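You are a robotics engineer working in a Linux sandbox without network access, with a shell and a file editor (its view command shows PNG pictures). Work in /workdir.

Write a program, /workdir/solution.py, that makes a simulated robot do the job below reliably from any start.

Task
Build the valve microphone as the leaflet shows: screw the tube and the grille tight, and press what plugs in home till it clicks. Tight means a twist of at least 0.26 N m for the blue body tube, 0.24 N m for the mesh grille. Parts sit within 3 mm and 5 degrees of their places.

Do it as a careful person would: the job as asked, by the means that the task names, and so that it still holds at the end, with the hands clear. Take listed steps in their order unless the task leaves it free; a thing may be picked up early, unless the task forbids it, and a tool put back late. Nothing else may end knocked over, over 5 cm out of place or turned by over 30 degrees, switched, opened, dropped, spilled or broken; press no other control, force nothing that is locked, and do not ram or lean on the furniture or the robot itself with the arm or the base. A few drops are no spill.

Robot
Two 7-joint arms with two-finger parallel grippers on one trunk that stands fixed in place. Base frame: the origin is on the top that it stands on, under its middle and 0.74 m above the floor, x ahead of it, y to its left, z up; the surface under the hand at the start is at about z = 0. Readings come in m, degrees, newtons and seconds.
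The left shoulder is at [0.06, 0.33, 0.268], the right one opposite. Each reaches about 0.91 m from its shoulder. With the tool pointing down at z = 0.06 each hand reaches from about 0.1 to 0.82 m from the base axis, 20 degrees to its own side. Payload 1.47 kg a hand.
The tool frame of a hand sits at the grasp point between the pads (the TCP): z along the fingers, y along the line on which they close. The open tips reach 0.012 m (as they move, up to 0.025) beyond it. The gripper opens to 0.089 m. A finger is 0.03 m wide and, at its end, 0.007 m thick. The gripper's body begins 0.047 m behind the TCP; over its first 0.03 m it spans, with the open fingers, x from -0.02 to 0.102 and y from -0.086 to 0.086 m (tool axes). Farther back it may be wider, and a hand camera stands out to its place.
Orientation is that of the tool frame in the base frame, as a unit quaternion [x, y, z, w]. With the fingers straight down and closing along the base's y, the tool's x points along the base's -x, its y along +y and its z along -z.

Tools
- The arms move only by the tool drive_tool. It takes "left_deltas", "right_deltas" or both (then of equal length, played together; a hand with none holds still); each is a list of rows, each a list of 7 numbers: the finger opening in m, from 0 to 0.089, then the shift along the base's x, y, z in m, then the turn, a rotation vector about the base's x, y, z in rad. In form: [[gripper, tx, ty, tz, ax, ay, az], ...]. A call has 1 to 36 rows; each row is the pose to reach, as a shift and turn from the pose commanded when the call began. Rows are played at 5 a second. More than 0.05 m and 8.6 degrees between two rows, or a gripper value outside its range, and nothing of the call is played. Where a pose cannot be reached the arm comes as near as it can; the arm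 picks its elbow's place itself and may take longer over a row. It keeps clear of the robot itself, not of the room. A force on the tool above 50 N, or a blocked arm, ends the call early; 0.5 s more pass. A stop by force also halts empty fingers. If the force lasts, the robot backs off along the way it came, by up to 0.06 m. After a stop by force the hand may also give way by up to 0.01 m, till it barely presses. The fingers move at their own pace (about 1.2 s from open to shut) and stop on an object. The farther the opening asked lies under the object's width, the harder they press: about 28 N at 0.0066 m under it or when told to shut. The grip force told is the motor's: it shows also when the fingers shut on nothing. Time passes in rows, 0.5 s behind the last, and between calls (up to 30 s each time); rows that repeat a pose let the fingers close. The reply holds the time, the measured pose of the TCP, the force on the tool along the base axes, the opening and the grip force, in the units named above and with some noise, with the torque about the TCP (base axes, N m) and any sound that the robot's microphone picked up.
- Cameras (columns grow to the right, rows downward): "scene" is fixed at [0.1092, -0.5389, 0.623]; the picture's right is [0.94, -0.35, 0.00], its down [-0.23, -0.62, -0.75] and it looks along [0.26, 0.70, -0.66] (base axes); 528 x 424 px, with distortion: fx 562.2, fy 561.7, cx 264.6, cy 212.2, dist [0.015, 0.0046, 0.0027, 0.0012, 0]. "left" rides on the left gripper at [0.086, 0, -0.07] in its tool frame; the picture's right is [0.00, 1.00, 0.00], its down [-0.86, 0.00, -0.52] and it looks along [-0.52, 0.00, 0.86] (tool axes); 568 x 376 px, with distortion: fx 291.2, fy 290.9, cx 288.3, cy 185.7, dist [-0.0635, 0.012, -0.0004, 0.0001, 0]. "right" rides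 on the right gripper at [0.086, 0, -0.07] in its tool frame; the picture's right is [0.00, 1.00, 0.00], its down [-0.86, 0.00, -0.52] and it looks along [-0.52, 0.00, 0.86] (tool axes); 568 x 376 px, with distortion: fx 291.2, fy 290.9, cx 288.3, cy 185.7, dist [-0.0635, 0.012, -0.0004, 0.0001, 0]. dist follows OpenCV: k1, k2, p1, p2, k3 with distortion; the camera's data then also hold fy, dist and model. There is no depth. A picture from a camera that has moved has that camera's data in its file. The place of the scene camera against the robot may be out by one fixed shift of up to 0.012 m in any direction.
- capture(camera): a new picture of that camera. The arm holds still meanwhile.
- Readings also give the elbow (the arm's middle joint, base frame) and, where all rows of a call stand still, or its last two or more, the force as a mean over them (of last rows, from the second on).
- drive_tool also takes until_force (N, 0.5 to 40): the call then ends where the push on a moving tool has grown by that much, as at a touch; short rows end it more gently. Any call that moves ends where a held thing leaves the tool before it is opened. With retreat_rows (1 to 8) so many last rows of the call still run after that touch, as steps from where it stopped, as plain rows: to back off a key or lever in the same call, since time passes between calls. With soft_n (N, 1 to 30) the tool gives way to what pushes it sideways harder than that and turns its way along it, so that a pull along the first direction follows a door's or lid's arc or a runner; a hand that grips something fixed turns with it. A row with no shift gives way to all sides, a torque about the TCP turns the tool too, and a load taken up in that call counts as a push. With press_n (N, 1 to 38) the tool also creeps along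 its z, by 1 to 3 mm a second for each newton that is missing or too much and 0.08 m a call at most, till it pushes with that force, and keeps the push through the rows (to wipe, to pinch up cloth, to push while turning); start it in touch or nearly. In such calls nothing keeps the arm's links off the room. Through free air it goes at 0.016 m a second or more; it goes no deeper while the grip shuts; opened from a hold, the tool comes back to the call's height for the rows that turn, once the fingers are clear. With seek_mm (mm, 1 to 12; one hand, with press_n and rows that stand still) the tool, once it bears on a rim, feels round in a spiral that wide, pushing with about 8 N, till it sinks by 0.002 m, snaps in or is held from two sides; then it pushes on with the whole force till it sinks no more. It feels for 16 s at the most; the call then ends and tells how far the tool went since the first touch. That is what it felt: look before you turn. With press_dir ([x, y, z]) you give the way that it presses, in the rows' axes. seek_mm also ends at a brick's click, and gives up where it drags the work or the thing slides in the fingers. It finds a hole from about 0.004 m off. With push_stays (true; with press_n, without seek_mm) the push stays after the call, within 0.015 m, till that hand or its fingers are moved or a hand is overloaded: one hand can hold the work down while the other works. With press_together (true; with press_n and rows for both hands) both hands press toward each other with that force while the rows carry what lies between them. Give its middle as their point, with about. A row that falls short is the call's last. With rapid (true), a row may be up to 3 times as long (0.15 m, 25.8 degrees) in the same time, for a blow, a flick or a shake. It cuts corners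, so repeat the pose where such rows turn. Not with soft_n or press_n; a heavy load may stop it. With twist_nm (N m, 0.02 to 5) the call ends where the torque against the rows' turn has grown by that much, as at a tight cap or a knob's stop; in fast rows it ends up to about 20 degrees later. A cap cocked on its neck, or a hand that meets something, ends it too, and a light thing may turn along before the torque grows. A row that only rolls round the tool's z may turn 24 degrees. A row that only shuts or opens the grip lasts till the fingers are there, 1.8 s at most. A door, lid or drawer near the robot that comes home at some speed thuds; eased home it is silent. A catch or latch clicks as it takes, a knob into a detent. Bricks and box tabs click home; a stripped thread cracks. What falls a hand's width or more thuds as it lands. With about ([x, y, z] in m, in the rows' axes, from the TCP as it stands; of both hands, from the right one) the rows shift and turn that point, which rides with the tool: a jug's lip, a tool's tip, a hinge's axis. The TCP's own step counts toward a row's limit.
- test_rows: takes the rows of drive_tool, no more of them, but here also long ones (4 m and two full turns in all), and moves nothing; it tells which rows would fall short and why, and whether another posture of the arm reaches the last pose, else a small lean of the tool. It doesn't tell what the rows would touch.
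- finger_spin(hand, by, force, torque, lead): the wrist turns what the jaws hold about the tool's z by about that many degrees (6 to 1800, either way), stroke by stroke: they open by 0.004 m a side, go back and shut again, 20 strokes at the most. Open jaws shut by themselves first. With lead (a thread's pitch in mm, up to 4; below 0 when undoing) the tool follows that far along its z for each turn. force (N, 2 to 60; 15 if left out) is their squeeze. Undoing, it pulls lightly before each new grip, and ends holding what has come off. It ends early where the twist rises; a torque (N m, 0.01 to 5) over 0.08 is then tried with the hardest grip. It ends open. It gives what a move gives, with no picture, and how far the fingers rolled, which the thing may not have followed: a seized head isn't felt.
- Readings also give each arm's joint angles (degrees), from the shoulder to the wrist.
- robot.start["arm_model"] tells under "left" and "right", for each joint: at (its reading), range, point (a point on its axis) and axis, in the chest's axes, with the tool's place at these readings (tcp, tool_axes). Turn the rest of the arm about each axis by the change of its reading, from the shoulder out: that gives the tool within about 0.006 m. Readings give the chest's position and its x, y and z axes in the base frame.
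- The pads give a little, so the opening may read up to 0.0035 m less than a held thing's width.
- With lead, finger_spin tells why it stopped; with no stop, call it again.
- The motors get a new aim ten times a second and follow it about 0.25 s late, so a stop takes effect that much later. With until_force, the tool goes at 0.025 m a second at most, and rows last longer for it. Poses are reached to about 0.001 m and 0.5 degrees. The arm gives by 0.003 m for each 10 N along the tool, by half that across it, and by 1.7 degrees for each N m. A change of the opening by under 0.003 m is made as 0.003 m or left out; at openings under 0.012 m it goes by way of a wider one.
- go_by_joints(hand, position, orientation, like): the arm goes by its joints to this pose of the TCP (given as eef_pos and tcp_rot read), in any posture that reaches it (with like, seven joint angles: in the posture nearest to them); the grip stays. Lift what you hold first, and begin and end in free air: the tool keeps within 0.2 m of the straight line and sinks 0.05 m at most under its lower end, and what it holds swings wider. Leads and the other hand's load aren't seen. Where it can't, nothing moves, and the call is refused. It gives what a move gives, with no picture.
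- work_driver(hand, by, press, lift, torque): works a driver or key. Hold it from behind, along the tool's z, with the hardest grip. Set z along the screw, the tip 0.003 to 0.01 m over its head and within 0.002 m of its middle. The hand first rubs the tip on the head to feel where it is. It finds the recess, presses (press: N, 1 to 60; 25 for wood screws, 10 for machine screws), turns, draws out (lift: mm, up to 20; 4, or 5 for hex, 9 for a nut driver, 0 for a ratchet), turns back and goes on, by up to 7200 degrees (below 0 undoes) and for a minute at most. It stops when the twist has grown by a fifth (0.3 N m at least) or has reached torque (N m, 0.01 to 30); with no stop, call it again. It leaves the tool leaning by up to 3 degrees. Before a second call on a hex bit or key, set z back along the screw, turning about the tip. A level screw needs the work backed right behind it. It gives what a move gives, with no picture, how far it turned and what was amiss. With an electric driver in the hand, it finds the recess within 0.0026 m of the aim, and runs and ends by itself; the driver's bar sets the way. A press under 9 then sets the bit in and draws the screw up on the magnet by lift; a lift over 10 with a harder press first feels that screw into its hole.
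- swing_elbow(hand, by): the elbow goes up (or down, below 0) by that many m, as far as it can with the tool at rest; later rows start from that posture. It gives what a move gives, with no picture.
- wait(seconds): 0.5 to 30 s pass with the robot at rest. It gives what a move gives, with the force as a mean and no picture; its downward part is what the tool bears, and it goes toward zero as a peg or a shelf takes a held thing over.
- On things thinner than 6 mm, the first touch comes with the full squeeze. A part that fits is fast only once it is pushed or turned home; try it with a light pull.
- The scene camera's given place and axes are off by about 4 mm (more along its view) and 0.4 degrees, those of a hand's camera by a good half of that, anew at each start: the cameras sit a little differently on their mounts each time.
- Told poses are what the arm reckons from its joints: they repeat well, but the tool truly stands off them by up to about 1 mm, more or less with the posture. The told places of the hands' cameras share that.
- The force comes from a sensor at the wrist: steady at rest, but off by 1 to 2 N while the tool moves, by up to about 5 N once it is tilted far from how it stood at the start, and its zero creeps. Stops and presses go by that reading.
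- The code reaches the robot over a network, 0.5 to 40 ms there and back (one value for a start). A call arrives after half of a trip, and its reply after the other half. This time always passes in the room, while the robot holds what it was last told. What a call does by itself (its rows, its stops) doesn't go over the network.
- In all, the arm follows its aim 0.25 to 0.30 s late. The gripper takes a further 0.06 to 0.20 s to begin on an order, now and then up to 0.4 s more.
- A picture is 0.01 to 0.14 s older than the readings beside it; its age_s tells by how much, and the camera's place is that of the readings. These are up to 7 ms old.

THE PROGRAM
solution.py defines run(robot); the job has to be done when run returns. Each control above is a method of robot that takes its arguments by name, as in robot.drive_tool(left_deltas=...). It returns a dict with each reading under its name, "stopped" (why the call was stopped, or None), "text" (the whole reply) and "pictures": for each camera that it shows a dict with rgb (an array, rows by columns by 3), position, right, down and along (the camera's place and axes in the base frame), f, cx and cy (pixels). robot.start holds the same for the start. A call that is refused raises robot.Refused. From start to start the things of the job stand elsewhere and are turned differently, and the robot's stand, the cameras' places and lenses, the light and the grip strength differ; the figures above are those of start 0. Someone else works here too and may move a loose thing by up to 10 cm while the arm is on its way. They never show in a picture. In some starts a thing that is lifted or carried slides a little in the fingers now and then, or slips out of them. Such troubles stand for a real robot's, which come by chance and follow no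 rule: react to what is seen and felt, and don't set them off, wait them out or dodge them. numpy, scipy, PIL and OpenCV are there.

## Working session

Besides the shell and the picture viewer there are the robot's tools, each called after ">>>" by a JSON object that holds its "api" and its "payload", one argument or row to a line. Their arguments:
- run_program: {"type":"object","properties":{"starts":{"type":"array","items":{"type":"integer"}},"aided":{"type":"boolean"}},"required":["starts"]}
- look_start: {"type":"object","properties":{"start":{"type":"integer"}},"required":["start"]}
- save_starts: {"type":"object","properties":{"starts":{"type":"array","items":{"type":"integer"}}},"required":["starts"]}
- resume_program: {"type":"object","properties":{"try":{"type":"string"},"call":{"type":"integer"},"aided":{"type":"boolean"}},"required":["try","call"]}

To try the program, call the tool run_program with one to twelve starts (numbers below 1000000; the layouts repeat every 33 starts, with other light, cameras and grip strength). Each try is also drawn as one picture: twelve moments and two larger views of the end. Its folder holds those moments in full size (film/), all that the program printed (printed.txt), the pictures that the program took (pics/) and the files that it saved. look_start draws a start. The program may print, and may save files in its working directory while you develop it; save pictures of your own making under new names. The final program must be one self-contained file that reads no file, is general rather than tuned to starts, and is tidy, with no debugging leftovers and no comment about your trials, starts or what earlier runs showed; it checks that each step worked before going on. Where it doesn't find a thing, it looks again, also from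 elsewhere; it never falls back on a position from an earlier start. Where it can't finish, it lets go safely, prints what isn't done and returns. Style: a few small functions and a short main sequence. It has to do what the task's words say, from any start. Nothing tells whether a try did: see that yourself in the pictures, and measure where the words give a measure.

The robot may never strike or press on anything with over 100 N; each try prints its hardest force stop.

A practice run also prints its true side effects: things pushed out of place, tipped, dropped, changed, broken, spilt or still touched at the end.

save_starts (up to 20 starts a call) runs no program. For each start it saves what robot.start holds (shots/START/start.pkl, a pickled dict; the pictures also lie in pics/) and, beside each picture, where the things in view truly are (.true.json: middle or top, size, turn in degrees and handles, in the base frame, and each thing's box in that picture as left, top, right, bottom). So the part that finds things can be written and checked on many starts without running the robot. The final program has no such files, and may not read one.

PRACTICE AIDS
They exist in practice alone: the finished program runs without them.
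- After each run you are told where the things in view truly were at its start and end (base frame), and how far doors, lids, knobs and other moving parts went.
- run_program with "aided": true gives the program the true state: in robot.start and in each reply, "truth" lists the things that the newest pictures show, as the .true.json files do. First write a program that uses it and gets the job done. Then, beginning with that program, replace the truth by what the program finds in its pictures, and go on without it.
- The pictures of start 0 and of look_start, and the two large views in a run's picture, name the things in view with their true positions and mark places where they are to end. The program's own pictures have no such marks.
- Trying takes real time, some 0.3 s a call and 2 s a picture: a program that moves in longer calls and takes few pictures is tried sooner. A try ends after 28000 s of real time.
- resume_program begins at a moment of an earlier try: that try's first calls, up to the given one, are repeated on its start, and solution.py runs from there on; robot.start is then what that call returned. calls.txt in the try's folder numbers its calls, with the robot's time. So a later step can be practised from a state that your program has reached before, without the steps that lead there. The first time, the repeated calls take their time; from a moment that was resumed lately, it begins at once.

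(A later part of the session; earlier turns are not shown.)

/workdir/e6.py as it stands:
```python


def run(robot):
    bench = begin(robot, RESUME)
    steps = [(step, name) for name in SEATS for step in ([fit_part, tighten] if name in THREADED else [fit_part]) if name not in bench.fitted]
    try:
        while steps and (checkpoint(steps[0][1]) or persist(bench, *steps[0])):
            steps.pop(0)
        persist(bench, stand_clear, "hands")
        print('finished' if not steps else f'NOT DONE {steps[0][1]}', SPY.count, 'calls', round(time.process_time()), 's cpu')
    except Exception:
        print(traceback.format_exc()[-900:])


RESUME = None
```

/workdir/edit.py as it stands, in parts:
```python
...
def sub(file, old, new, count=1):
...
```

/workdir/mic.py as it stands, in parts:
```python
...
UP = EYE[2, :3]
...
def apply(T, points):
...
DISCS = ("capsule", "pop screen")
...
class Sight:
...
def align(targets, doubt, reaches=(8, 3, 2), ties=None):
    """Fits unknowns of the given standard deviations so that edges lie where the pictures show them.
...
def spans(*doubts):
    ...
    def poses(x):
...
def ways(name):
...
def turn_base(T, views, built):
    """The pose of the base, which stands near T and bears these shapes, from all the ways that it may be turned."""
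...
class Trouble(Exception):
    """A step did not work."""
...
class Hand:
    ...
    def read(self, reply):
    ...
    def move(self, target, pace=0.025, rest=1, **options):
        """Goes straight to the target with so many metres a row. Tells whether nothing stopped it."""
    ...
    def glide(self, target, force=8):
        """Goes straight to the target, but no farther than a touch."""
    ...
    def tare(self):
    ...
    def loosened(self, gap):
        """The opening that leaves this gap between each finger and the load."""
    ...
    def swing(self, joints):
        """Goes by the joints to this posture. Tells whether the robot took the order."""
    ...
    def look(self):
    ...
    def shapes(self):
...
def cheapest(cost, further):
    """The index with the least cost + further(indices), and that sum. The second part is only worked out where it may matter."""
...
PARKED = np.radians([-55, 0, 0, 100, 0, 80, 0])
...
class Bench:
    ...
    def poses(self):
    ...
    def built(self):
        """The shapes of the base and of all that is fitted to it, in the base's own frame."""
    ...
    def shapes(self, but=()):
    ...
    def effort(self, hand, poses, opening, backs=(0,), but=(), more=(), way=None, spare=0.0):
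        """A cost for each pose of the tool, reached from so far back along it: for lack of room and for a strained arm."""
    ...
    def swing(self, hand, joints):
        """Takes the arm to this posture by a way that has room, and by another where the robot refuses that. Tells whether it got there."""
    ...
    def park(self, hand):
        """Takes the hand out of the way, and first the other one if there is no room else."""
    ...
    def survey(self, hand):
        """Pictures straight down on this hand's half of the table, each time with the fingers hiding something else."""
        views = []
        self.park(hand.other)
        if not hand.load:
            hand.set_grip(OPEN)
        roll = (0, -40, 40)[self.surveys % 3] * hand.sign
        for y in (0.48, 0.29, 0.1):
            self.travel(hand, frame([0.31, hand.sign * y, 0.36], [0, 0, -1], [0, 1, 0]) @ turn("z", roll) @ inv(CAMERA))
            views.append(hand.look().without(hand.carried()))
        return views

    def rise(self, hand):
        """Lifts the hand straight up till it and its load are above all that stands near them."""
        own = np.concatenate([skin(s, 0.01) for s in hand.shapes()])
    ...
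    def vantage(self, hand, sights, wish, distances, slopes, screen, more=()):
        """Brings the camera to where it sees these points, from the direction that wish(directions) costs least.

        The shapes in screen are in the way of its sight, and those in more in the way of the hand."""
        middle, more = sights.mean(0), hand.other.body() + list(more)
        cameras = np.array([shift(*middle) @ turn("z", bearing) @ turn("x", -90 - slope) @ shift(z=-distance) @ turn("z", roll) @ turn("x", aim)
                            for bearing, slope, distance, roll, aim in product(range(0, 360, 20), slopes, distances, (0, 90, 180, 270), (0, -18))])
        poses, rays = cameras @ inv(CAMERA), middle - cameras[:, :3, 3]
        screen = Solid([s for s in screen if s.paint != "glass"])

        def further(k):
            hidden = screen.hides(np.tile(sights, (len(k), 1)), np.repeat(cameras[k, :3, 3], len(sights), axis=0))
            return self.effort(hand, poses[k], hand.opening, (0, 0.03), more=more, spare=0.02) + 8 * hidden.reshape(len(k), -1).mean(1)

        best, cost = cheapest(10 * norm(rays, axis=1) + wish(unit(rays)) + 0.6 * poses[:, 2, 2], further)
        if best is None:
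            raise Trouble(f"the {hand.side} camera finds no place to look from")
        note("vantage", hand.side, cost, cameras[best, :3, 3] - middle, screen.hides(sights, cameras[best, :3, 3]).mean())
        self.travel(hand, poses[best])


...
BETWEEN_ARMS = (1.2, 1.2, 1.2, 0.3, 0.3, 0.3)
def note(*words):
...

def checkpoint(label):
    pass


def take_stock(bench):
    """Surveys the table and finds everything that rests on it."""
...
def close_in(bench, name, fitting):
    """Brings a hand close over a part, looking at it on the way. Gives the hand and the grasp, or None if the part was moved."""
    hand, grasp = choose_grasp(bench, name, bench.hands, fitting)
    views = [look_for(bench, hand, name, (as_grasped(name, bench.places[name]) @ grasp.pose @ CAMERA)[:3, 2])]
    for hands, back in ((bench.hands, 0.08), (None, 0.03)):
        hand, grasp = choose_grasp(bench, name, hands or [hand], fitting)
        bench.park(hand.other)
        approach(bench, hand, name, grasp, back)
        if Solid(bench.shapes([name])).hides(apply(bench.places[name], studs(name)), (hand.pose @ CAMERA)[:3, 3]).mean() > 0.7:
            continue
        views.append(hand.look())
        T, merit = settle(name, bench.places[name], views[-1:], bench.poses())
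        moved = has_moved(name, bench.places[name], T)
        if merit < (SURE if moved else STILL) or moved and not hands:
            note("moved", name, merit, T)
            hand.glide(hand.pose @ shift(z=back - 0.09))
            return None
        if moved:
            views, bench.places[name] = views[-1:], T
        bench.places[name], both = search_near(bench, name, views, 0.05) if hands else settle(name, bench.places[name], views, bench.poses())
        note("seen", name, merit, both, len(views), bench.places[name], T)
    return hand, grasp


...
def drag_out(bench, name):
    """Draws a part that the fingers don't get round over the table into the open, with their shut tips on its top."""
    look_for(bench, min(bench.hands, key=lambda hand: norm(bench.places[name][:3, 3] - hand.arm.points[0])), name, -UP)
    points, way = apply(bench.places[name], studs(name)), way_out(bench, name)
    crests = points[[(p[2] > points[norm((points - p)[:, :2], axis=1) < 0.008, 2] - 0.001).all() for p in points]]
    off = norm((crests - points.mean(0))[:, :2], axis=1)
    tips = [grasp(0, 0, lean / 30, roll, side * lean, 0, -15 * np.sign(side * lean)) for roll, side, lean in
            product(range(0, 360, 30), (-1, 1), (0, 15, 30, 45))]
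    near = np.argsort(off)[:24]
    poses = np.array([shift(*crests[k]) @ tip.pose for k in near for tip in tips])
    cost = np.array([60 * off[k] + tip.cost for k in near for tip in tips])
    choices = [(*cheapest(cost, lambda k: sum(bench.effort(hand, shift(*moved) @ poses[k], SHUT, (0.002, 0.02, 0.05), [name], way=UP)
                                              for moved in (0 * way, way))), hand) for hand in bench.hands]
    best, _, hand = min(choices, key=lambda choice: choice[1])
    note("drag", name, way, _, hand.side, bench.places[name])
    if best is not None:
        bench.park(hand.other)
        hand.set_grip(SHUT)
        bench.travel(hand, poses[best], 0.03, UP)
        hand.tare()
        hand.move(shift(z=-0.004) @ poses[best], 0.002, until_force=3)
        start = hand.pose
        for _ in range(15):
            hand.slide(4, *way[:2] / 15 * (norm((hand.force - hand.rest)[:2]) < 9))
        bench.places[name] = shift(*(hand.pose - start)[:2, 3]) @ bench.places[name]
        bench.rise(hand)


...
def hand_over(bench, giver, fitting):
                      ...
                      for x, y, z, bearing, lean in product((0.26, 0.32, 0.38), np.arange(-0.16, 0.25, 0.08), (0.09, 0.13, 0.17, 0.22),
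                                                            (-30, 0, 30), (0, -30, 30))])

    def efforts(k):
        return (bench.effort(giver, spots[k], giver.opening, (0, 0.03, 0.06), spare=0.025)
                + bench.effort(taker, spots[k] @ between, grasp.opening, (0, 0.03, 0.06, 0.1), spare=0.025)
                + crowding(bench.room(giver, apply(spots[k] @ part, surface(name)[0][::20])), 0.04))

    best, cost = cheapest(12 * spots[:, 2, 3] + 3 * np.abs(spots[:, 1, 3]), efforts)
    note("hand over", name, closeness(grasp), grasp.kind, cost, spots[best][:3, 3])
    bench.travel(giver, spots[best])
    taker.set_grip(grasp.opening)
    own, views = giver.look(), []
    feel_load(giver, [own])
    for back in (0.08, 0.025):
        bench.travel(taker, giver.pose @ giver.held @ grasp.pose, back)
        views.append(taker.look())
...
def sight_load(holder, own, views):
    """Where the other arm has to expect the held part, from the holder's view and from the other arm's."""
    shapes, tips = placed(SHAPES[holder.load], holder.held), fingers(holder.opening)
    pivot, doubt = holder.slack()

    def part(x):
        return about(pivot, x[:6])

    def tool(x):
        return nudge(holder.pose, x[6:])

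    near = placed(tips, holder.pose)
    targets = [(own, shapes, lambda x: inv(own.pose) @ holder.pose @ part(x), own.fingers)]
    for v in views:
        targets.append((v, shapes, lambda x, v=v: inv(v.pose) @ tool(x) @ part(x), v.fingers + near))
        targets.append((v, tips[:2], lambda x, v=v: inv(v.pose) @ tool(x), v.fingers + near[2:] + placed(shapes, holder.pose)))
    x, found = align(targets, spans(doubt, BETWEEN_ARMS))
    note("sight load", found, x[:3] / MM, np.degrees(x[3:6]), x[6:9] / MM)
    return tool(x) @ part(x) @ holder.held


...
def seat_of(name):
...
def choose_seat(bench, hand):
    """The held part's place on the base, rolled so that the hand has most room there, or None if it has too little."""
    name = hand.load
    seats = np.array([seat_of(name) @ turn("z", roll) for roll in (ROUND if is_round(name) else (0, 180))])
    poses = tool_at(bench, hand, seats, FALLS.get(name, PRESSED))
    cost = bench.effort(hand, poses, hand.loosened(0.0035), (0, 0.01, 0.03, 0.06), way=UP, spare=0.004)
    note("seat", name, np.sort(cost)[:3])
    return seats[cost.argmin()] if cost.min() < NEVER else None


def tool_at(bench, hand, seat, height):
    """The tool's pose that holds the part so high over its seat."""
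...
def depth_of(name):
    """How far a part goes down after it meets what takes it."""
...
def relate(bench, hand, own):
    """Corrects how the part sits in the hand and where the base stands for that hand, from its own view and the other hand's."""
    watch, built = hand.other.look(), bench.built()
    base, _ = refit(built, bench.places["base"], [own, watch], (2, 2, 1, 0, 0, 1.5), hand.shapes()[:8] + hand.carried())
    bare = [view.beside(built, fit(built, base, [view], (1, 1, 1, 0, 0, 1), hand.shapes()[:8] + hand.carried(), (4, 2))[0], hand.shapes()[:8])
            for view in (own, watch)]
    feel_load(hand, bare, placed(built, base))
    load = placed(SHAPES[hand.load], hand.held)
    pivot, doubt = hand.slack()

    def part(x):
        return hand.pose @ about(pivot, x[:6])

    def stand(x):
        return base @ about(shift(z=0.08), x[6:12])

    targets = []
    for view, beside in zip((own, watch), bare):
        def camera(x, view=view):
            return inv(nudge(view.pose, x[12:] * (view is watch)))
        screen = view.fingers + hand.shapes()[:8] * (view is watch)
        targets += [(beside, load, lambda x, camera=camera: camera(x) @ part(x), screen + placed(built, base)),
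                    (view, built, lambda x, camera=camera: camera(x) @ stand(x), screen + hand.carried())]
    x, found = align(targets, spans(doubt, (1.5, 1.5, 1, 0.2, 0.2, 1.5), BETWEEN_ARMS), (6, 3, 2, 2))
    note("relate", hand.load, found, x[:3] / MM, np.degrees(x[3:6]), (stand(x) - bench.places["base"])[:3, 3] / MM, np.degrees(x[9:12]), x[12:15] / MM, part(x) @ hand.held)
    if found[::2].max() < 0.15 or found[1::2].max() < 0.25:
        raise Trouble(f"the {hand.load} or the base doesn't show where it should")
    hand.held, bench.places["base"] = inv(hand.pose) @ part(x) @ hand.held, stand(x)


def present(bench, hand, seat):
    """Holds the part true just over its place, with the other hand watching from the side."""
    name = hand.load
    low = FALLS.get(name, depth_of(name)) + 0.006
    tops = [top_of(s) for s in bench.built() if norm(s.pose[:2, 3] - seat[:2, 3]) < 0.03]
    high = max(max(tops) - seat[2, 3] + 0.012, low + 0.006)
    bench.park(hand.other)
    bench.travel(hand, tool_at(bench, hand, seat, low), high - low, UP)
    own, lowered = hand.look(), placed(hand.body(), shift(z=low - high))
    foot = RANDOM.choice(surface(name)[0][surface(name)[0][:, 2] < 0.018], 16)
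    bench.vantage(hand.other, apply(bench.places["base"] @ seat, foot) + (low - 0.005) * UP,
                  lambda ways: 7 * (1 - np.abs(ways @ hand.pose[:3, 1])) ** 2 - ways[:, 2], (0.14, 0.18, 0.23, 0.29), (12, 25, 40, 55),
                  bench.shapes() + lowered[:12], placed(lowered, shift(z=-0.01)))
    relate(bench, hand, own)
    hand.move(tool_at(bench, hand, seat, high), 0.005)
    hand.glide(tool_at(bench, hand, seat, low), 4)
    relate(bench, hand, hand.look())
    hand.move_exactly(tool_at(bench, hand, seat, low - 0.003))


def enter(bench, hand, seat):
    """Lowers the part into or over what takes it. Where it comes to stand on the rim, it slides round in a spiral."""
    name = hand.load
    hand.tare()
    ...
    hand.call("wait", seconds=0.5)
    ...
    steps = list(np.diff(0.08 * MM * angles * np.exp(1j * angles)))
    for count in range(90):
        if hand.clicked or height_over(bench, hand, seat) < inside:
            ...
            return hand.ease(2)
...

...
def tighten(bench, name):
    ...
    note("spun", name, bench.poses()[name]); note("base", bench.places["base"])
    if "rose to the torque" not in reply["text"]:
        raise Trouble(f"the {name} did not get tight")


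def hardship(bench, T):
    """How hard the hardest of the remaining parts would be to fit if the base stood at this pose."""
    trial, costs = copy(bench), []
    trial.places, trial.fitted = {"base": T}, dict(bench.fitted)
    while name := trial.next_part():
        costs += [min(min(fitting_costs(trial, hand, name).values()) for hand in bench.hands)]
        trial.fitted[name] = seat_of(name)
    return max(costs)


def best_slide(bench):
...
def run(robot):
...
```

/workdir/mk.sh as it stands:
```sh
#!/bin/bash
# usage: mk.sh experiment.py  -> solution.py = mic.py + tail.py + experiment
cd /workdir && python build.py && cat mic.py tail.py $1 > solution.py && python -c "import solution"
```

```bash
cd /workdir; python - <<'E'
from edit import *
sub('80','''    cost = bench.effort(hand, poses, hand.loosened(0.0035), (0, 0.01, 0.03, 0.06), way=UP, spare=0.004)
''','''    cost = np.maximum(*(bench.effort(hand, poses, opening, (0, 0.01, 0.03, 0.06), way=UP, spare=spare)
                        for opening, spare in ((hand.opening, 0), (hand.loosened(0.0035), 0.004))))
''')
sub('80','''    bench.vantage(hand.other, apply(bench.places["base"] @ seat, foot) + (low - 0.005) * UP,
                  lambda ways: 7 * (1 - np.abs(ways @ hand.pose[:3, 1])) ** 2 - ways[:, 2], (0.14, 0.18, 0.23, 0.29), (12, 25, 40, 55),
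''','''    along = 0.7 if name in DISCS else 1  # the watcher looks along the line on which the fingers close, but not at a disc's edge
    bench.vantage(hand.other, apply(bench.places["base"] @ seat, foot) + (low - 0.005) * UP,
                  lambda ways: 7 * (1 - np.abs(ways @ hand.pose[:3, 1]) / along) ** 2 - ways[:, 2], (0.14, 0.18, 0.23, 0.29), (12, 25, 40, 55),
''')
sub('80','''    hand.glide(tool_at(bench, hand, seat, low), 4)
''','''    hand.glide(tool_at(bench, hand, seat, low), 9 if name == "tube" else 4)  # the tube may have to push the rubber ring level
''')
sub('80','''    hand.tare()
    hand.move(tool_at(bench, hand, seat, -0.002)''','''    bench.swing(hand.other, PARKED)
    hand.tare()
    hand.move(tool_at(bench, hand, seat, -0.002)''')
sub('80','''    hand.look()
    note("spun", name, bench.poses()[name]); note("base", bench.places["base"])
    if "rose to the torque" not in reply["text"]:
        raise Trouble(f"the {name} did not get tight")
''','''    if "rose to the torque" not in reply["text"]:
        raise Trouble(f"the {name} did not get tight")
    follow_base(bench, hand)
    note("spun", name, bench.poses()[name])


def follow_base(bench, hand):
    """Finds how far the base has turned along with a thread, from a look at the post's socket."""
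    T = bench.places["base"]
    over_socket = apply(T @ seat_of("post"), np.array([[0, y, depth_of("post") + 0.003] for y in (-0.02, 0, 0.02)]))
    bench.vantage(hand, over_socket, lambda ways: 2 * (1 + ways @ T[:3, 0]), (0.2, 0.25), (35, 50), bench.shapes())
    bench.places["base"] = turn_base(T, [hand.look()], bench.built())
    note("base", np.degrees(np.arctan2(*T[1::-1, 0])), np.degrees(np.arctan2(*bench.places["base"][1::-1, 0])), bench.places["base"])
''')
sub('90','''    hand.other.look()
    note("DONE", name, bench.poses()[name])
    bench.park(hand.other)
''','''    note("DONE", name, bench.poses()[name], hand.look() and "")
''')
E
grep -n "_ in\|, _ =\|_, " src/*.py | head -0; grep -n "note(" src/*.py | cut -c1-170
```

```text
src/60_bench.py:168:                note("route", scores[order[0]], len(routes))
src/60_bench.py:176:        note("no route", scores[order[0]], np.degrees(ends))
src/60_bench.py:241:        note("vantage", hand.side, cost, cameras[best, :3, 3] - middle, screen.hides(sights, cameras[best, :3, 3]).mean())
src/70_taking.py:8:def note(*words):
src/70_taking.py:27:        note("found", name, merit, bench.places[name])
src/70_taking.py:36:            note("found", name, merit, bench.places[name])
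src/70_taking.py:80:    note("choices", name, *[(c[1].side, round(c[0], 2), round(c[2].cost, 2), c[2].kind, round(c[2].width / MM)) for c in choices])
src/70_taking.py:88:        note("fitting", *[(h.side, round(float(min(f.values())), 1)) for h, f in fitting.items()])
src/70_taking.py:121:    note("put down", name, _, spots[best][:3, 3], room[best])
src/70_taking.py:153:    note("looked for", name, merit, T)
src/70_taking.py:184:            note("moved", name, merit, T)
src/70_taking.py:190:        note("seen", name, merit, both, len(views), bench.places[name], T)
src/70_taking.py:219:    note("drag", name, way, _, hand.side, bench.places[name])
src/70_taking.py:258:    note("in hand", hand.load, found, T @ hand.held, hand.pose @ hand.held, colour_match(hand.load, 0, (T @ hand.held)[None], views)[0])
src/70_taking.py:294:    note("hand over", name, closeness(grasp), grasp.kind, cost, spots[best][:3, 3])
src/70_taking.py:329:    note("sight load", found, x[:3] / MM, np.degrees(x[3:6]), x[6:9] / MM)
src/80_fitting.py:27:    note("seat", name, np.sort(cost)[:3])
src/80_fitting.py:69:    note("relate", hand.load, found, x[:3] / MM, np.degrees(x[3:6]), (stand(x) - bench.places["base"])[:3, 3] / MM, np.degrees(x[9:12]), x[12:15] / M
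src/80_fitting.py:103:    note("entered", name, height_over(bench, hand, seat) / MM, hand.pose @ hand.held)
src/80_fitting.py:109:            note("sought", name, count, len(steps), height_over(bench, hand, seat) / MM, hand.pose @ hand.held)
src/80_fitting.py:121:    note("pressed", hand.load, hand.push(), height_over(bench, hand, seat) / MM, hand.pose @ hand.held)
src/80_fitting.py:133:    note("laid", hand.load, hand.push(), height_over(bench, hand, seat) / MM, hand.pose @ hand.held)
src/80_fitting.py:159:    note("fell", "rubber ring", bench.places["base"] @ seat)
src/80_fitting.py:174:    note("base", found, (T - bench.places["base"])[:3, 3] / MM, T)
src/80_fitting.py:201:    note("spun", name, bench.poses()[name])
src/80_fitting.py:210:    note("base", np.degrees(np.arctan2(*T[1::-1, 0])), np.degrees(np.arctan2(*bench.places["base"][1::-1, 0])), bench.places["base"])
src/80_fitting.py:240:    note("slide", slide[:2, 3] / MM, hardship(bench, slide @ bench.places["base"]), np.min(costs, axis=1), grasps[best].kind)
src/90_main.py:37:    note("DONE", name, bench.poses()[name], hand.look() and "")
src/90_main.py:60:            note("TROUBLE", trouble)
```

```bash
cd /workdir; python - <<'E'
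from edit import *
sub('90','''hand.look() and "")
''','''hand.look() and "")
    bench.park(hand.other)
''')
sub('60','best, cost = cheapest(10 * norm','best, _ = cheapest(10 * norm'); sub('60','note("vantage", hand.side, cost,','note("vantage", hand.side, _,')
sub('70','best, cost = cheapest(12 * spots','best, _ = cheapest(12 * spots'); sub('70','grasp.kind, cost, spots[best]','grasp.kind, _, spots[best]')
sub('70','bench.places[name], both = search_near','bench.places[name], _ = search_near'); sub('70','merit, both, len(views)','merit, _, len(views)')
sub('70','x, found = align(targets, spans(doubt, BETWEEN_ARMS))','x, _ = align(targets, spans(doubt, BETWEEN_ARMS))'); sub('70','note("sight load", found,','note("sight load", _,')
sub('80','for count in range(90):','for _ in range(90):'); sub('80','note("sought", name, count,','note("sought", name, _,')
E
cat > final.py <<'E'
import re, subprocess
subprocess.run(['python', 'build.py'], check=True)
s = open('mic.py').read()
s = s.replace('def note(*words):\n    pass\n\n\n', '').replace('def checkpoint(label):\n    pass\n\n\n', '')
s = re.sub(r'(?m)^ +(note|checkpoint)\(.*\n', '', s)
assert 'note(' not in s and 'checkpoint' not in s
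open('final_solution.py', 'w').write(s)
E
python final.py; python -m pyflakes final_solution.py 2>&1 | head; wc final_solution.py; cat src/00_head.py; cat src/40_finding.py
```

```text
python3.13: No module named pyflakes
  2038  14252 108438 final_solution.py
"""Builds the valve microphone of the leaflet."""
from collections import namedtuple
from copy import copy
from copy import copy
from functools import cache, partial
from itertools import product

import cv2
import numpy as np
from numpy.linalg import inv, norm
from scipy.ndimage import distance_transform_edt, gaussian_filter
from scipy.spatial import KDTree
from scipy.spatial.transform import Rotation



# ---------------------------------------------------------------- finding things

RANDOM = np.random.default_rng(0)
SURE, STILL = 0.33, 0.2  # the least merit of a thing that counts as found, and as still being where it was
TABLE = np.array([[0.10, -0.66], [0.56, 0.72]])
BOARDS = ("beige board", "purple board")
FLAT = BOARDS + ("base",)


@cache
def surface(name, glass=True):
    """Points on a thing's outside, and for each the number of the shape that it lies on."""
    shapes = [s for s in SHAPES[name] if glass or s.paint != "glass"]
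    patches = [skin(s, max(0.0015, s.half.max() / 12)) for s in shapes]
    points, owner = np.concatenate(patches), np.repeat(np.arange(len(shapes)), [len(p) for p in patches])
    outside = Solid(shapes).distance(points) > -0.00005
    return points[outside], owner[outside]


@cache
def resting(name, way):
    """The pose of a thing that stands (way 0), lies (1) or stands on its head (2) with its middle over the origin."""
    T = turn("y", 90 * way)
    points = apply(T, surface(name)[0])
    return shift(*-(points.min(0) + points.max(0))[:2] / 2, -points[:, 2].min()) @ T


@cache
def probes(name, way):
    """Pairs of a point that shows on a resting thing and a point in the air beside it, and the shapes that they belong to."""
    T, (points, owner) = resting(name, way), surface(name, glass=False)
    points, shapes = apply(T, points), placed(SHAPES[name][:owner.max() + 1], T)
    seen = ~Solid(shapes).hides(points, RANDOM.normal([0, 0, 0.4], 0.12, points.shape))
    area = np.array([max(0.0015, s.half.max() / 12) ** 2 for s in shapes]) * np.bincount(owner, seen)
    weight = seen * np.sqrt(area)[owner] / np.bincount(owner, seen).clip(1)[owner]
    on = RANDOM.choice(len(points), 90, p=weight / weight.sum())
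    on[:8] = RANDOM.choice(np.flatnonzero(seen & (owner == area.argmax())), 8)
    painted = np.flatnonzero(np.array([s.paint != "wood" for s in shapes])[owner])
    around = RANDOM.uniform(points.min(0) - 0.01, points.max(0) + 0.01, (20000, 3))
    gap, nearest = KDTree(points[painted, :2]).query(around[:, :2])
    around[:, 2] = np.minimum(points[painted[nearest], 2], points[seen, 2].mean())
    beside = np.flatnonzero((np.abs(gap - 0.0065) < 0.003) & (Solid(shapes).distance(around) > 0.001))[:90]
    return apply(inv(T), np.stack([points[on], around[beside]], axis=1)), np.c_[owner[on], owner[painted[nearest[beside]]]]


def colour_match(name, way, poses, views, count=None):
    """For each pose, from -1 to 1: how much more the thing's paints show on it than beside it."""
    points, owner = (x[:count] for x in probes(name, way))
    points = apply(poses.astype(np.float32), np.float32(points).reshape(-1, 3))
    total, seen, least = np.zeros((3,) + points.shape[:2], np.float32)
    for view in views:
        row, column = view.indices(points)
        like = np.array([view.likeness(s.paint) for s in SHAPES[name]])[owner.ravel(), row, column]
        shown = ~view.blind[row, column]
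        total, seen, least = total + like * shown, seen + shown, np.maximum(least, (1 - like) * shown)
    on, beside = (total - 0.5 * seen) / np.maximum(seen, 1), least - 0.5 * (seen > 0)
    return on[:, ::2].mean(1) + beside[:, 1::2].mean(1) * (count is None or count > 2)


def guesses(name, way, views, area):
    """The few poses in this area at which a resting thing best suits the colours, found by a narrowing random search."""
    loose = name not in FLAT
    size = np.ptp(surface(name)[0], axis=0).max()
    spread = np.array([0.002 + size / 20, 0.002 + size / 20, 0.003 * loose, 0.3, 0.12 * loose, 0.12 * loose])

    def poses(x):
        T = np.tile(EYE, (len(x), 1, 1))
        T[:, :3, :3], T[:, :3, 3] = Rotation.from_euler("ZYX", x[:, 3:]).as_matrix(), x[:, :3]
        return T @ resting(name, way)

    def best(x, keep, count=None):
        merit = colour_match(name, way, poses(x), views, count) - ((x[:, 2] - 0.005 * loose) / 0.045) ** 2 - 0.3 * (x[:, 4:] ** 2).sum(1)
        return x[np.argsort(-merit)[:keep]]

    def thinned(x, apart, keep):
        close = norm(x[:, None, :2] - x[:, :2], axis=2) < apart
        return x[np.tril(close, -1).sum(1) < keep]

    count = int(np.ptp(area, axis=0).prod() * (3e5 if loose else 3e4)) + 2000
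    x = RANDOM.uniform(np.r_[area[0], 0, 0, 0, 0], np.r_[area[1], 0.009 * loose, 2 * np.pi, 0, 0], (count, 6))
    x = best(best(best(x, count // 6, 2), count // 60 + 200, 10), 300)
    for width in (1.2, 1, 1, 0.7, 0.5, 0.4, 0.25):
        x = thinned(x, 0.03, 8)[:40]
        young = np.repeat(x, 16, axis=0)
        young += width * spread * RANDOM.normal(size=young.shape)
        young[::4, 3] += RANDOM.integers(1, 4, len(young) // 4) * np.pi / 2 * (width > 0.4)
        x = best(np.r_[x, young], 300)
    return poses(thinned(x, 0.03, 1)[:3])


def board_guess(name, views):
    """The pose, roughly square to the robot, at which a board's top has most of its colour on it and least around it."""
    top, cell = next(s for s in SHAPES[name] if s.paint != "wood"), 0.004
    cells = np.moveaxis(np.mgrid[0:0.7:cell, -0.8:0.8:cell, 0.009:1], 0, -1)[:, :, 0]
    total, seen = np.zeros((2,) + cells.shape[:2])
    for view in views:
        at = view.indices(cells)
        total, seen = total + view.likeness(top.paint)[at] * ~view.blind[at], seen + ~view.blind[at]
    window = np.moveaxis(np.mgrid[-48:49, -48:49, 0:1], 0, -1)[:, :, 0] * cell
    yaws = range(-40, 41, 2)
    beyond = np.array([(np.abs(apply(turn("z", -yaw), window)) - top.half).max(2) for yaw in yaws])
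    covers = np.array([cv2.filter2D(total / seen.clip(1), -1, kernel) for kernel in 2.0 * (beyond < 0) - (beyond < 0.025)])
    k, i, j = np.unravel_index(covers.argmax(), covers.shape)
    return shift(*cells[i, j, :2]) @ turn("z", yaws[k])


def ways(name):
    return (0,) if name in FLAT or "ring" in name else (0, 1, 2) if name in ("tube", "grille") else (0, 1)


def way_of(T):
    return int(np.round(np.arccos(np.clip(T[2, 2], -1, 1)) / (np.pi / 2)))


def has_moved(name, old, new):
    """Whether a thing's middle, or a point 3 cm along its axis, is more than a few mm from where it was."""
    ends = middle_of(SHAPES[name]) + np.c_[[0, 0.03 * ("ring" not in name)]] * UP
    return norm(apply(new, ends) - apply(old, ends), axis=1).max() > 0.007


def shapes_of(poses, but=()):
    return [s for name, T in poses.items() if name not in but for s in placed(SHAPES[name], T)]


def holder(name, known):
    """The pose of a part that stands in its holder, if it has one on a known board."""
    board, x, y = HOLDERS.get(name, (None, 0, 0))
    return known[board] @ shift(x * MM, y * MM, 0.009) if board in known else None


def settle(name, T, views, known):
    """Fits a thing that rests near T, among the known ones, to the views. Gives its pose and a merit from 0 to 1."""
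    views = [v for v in views if v.shows(v.project(apply(T, middle_of(SHAPES[name])[None])), -20)[0]]
    others, stand = shapes_of(known, [name]), holder(name, known)
    if not views:
        return T, 0.0
    if name in FLAT:
        T, found = fit(SHAPES[name], T, views, (4, 4, 0.3, 0, 0, 6), tall(others))
    elif stand is not None and way_of(T) == 0 and norm((T - stand)[:3, 3]) < 0.007:
        stand, _ = fit(SHAPES[name] + placed(board_of(name, known), inv(stand)), stand, views, (1.5, 1.5, 0.5, 0, 0, 0.5), tall(others), (5, 3))
        T, found = fit(SHAPES[name], stand, views, (0.5, 0.5, 0.3, 0.7, 0.7, 3), tall(others) + board_of(name, known), (3, 2))
        return T, 1.3 * merit_of(name, T, views, found)
    else:
        T, found = fit(SHAPES[name], T, views, (3, 3, 3, 6, 6, 6), tall(others), ties=support(name, T, others))
    return T, merit_of(name, T, views, found) * (0.8 if stand is not None and way_of(T) == 0 else 1)


def board_of(name, known):
    return placed(SHAPES[HOLDERS[name][0]], known[HOLDERS[name][0]])


def merit_of(name, T, views, found):
    """Joins the share of a thing's edges found with how well its colours match."""
    return np.sqrt(found * max(0.3 * found + 0.7 * colour_match(name, way_of(T), T[None], views)[0], 0))


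def support(name, T, others):
    """A function of a thing's pose that is zero where the thing touches something on every side of its middle."""
    points = surface(name)[0]
    offsets = (points - middle_of(SHAPES[name])) @ T[:3, :3].T
    level = frame([0, 0, 0], UP, T[:3, 2] + 0.1 * T[:3, 0])[:3, :2]
    sides = np.r_[level.T, -level.T] @ offsets.T > -0.002
    sunk = [s._replace(pose=shift(z=-0.02) @ s.pose, half=s.half + 0.02 * UP) for s in others if s.half[0] > 0.07]
    solid = Solid(list(others) + sunk + [bar("wood", 4000, 4000, -50, 0)])

    def gaps(pose):
        return np.where(sides, solid.distance(apply(pose, points)), 1).min(1) / 0.0006

    return gaps


def top_of(shape):
    return shape.pose[2, 3] + norm(shape.half * shape.pose[2, :3], 1)


def tall(shapes):
    return [s for s in shapes if s.pose[2, 3] + s.half.max() * (s.half[2] > 0.006) > 0.025]


def either_way(name, T, views, known):
    """Like settle, for a thing that may also be there end for end, the capsule with its stem any way, and the post on its edge."""
    T, merit = settle(name, T, views, known)
    middle = shift(*middle_of(SHAPES[name]))
    flips, rolls = range(0, 360, 45 if name == "capsule" else 180), (0, 90) if name == "post" else (0,)
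    turns = [turn("x", flip) @ turn("z", roll) for flip, roll in product(flips, rolls)][1:] if 2 - way_of(T) in ways(name) else ()
    others = [settle(name, T @ middle @ turned @ inv(middle), views, known) for turned in turns]
    return max([(T, merit)] + [other for other in others if other[1] > merit + 0.02], key=lambda result: result[1])


def search(name, views, known, area=TABLE, hints=(), suspicion=lambda T: 0):
    """The pose and merit of a thing that rests in its holder, in this area, where it was or at one of the hints."""
    if name in BOARDS:
        return settle(name, board_guess(name, views), views, known)
    views = [view.without(tall(shapes_of(known, [name]))) for view in views]
    results = [settle(name, T, views, known) for T in [holder(name, known)] if T is not None]
    if not results or results[0][1] - max(suspicion(results[0][0]), 0) < SURE:
        options = [(colour_match(name, way, T[None], views)[0] - suspicion(T), T) for way in ways(name) for T in guesses(name, way, views, area)]
        options.sort(key=lambda option: -option[0])
        poses = [T for match, T in options[:4] if match > options[0][0] - 0.25]
        if name in known:  # it may lie as it did, or just have been pushed along
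            push = (apply(poses[0], middle_of(SHAPES[name])[None]) - apply(known[name], middle_of(SHAPES[name])[None]))[0, :2]
            poses += [known[name]] + [shift(*push) @ known[name]] * int(norm(push) > 0.01)
        results += [either_way(name, T, views, known) for T in poses + list(hints)]
    return max(results, key=lambda result: result[1] - suspicion(result[0]))


def turn_base(T, views, built):
    """The pose of the base, which stands near T and bears these shapes, from all the ways that it may be turned."""
    views = [v for v in views if v.shows(v.project(T[None, :3, 3] + 0.05 * UP), 20)[0]]
    if not views:
        return T
    plain = [s for s in built if s.round and norm(s.pose[:2, 3]) < 0.005]
    marks = [s for s in built if not s.round or norm(s.pose[:2, 3]) >= 0.005]
    T, _ = fit(plain, T, views, (4, 4, 0.3, 0, 0, 0))

    def merit(pose):
        contrast = np.concatenate([Sight(v, marks, inv(v.pose) @ pose, v.fingers + placed(plain, T), 2).contrast.max(1) for v in views])
        return (contrast ** 2 / (contrast ** 2 + 0.04)).sum() / (len(contrast) + 5)

    return fit(built, max((T @ turn("z", yaw) for yaw in range(0, 360, 4)), key=merit), views, (2, 2, 0.3, 0, 0, 3), reaches=(4, 2))[0]
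```

```bash
cd /workdir; python - <<'E'
from edit import *
sub('00','from copy import copy\nfrom copy import copy\n','from copy import copy\n')
E
./mk.sh e6.py; cp -r src src_ctx11b
```

```text
(no output)
```

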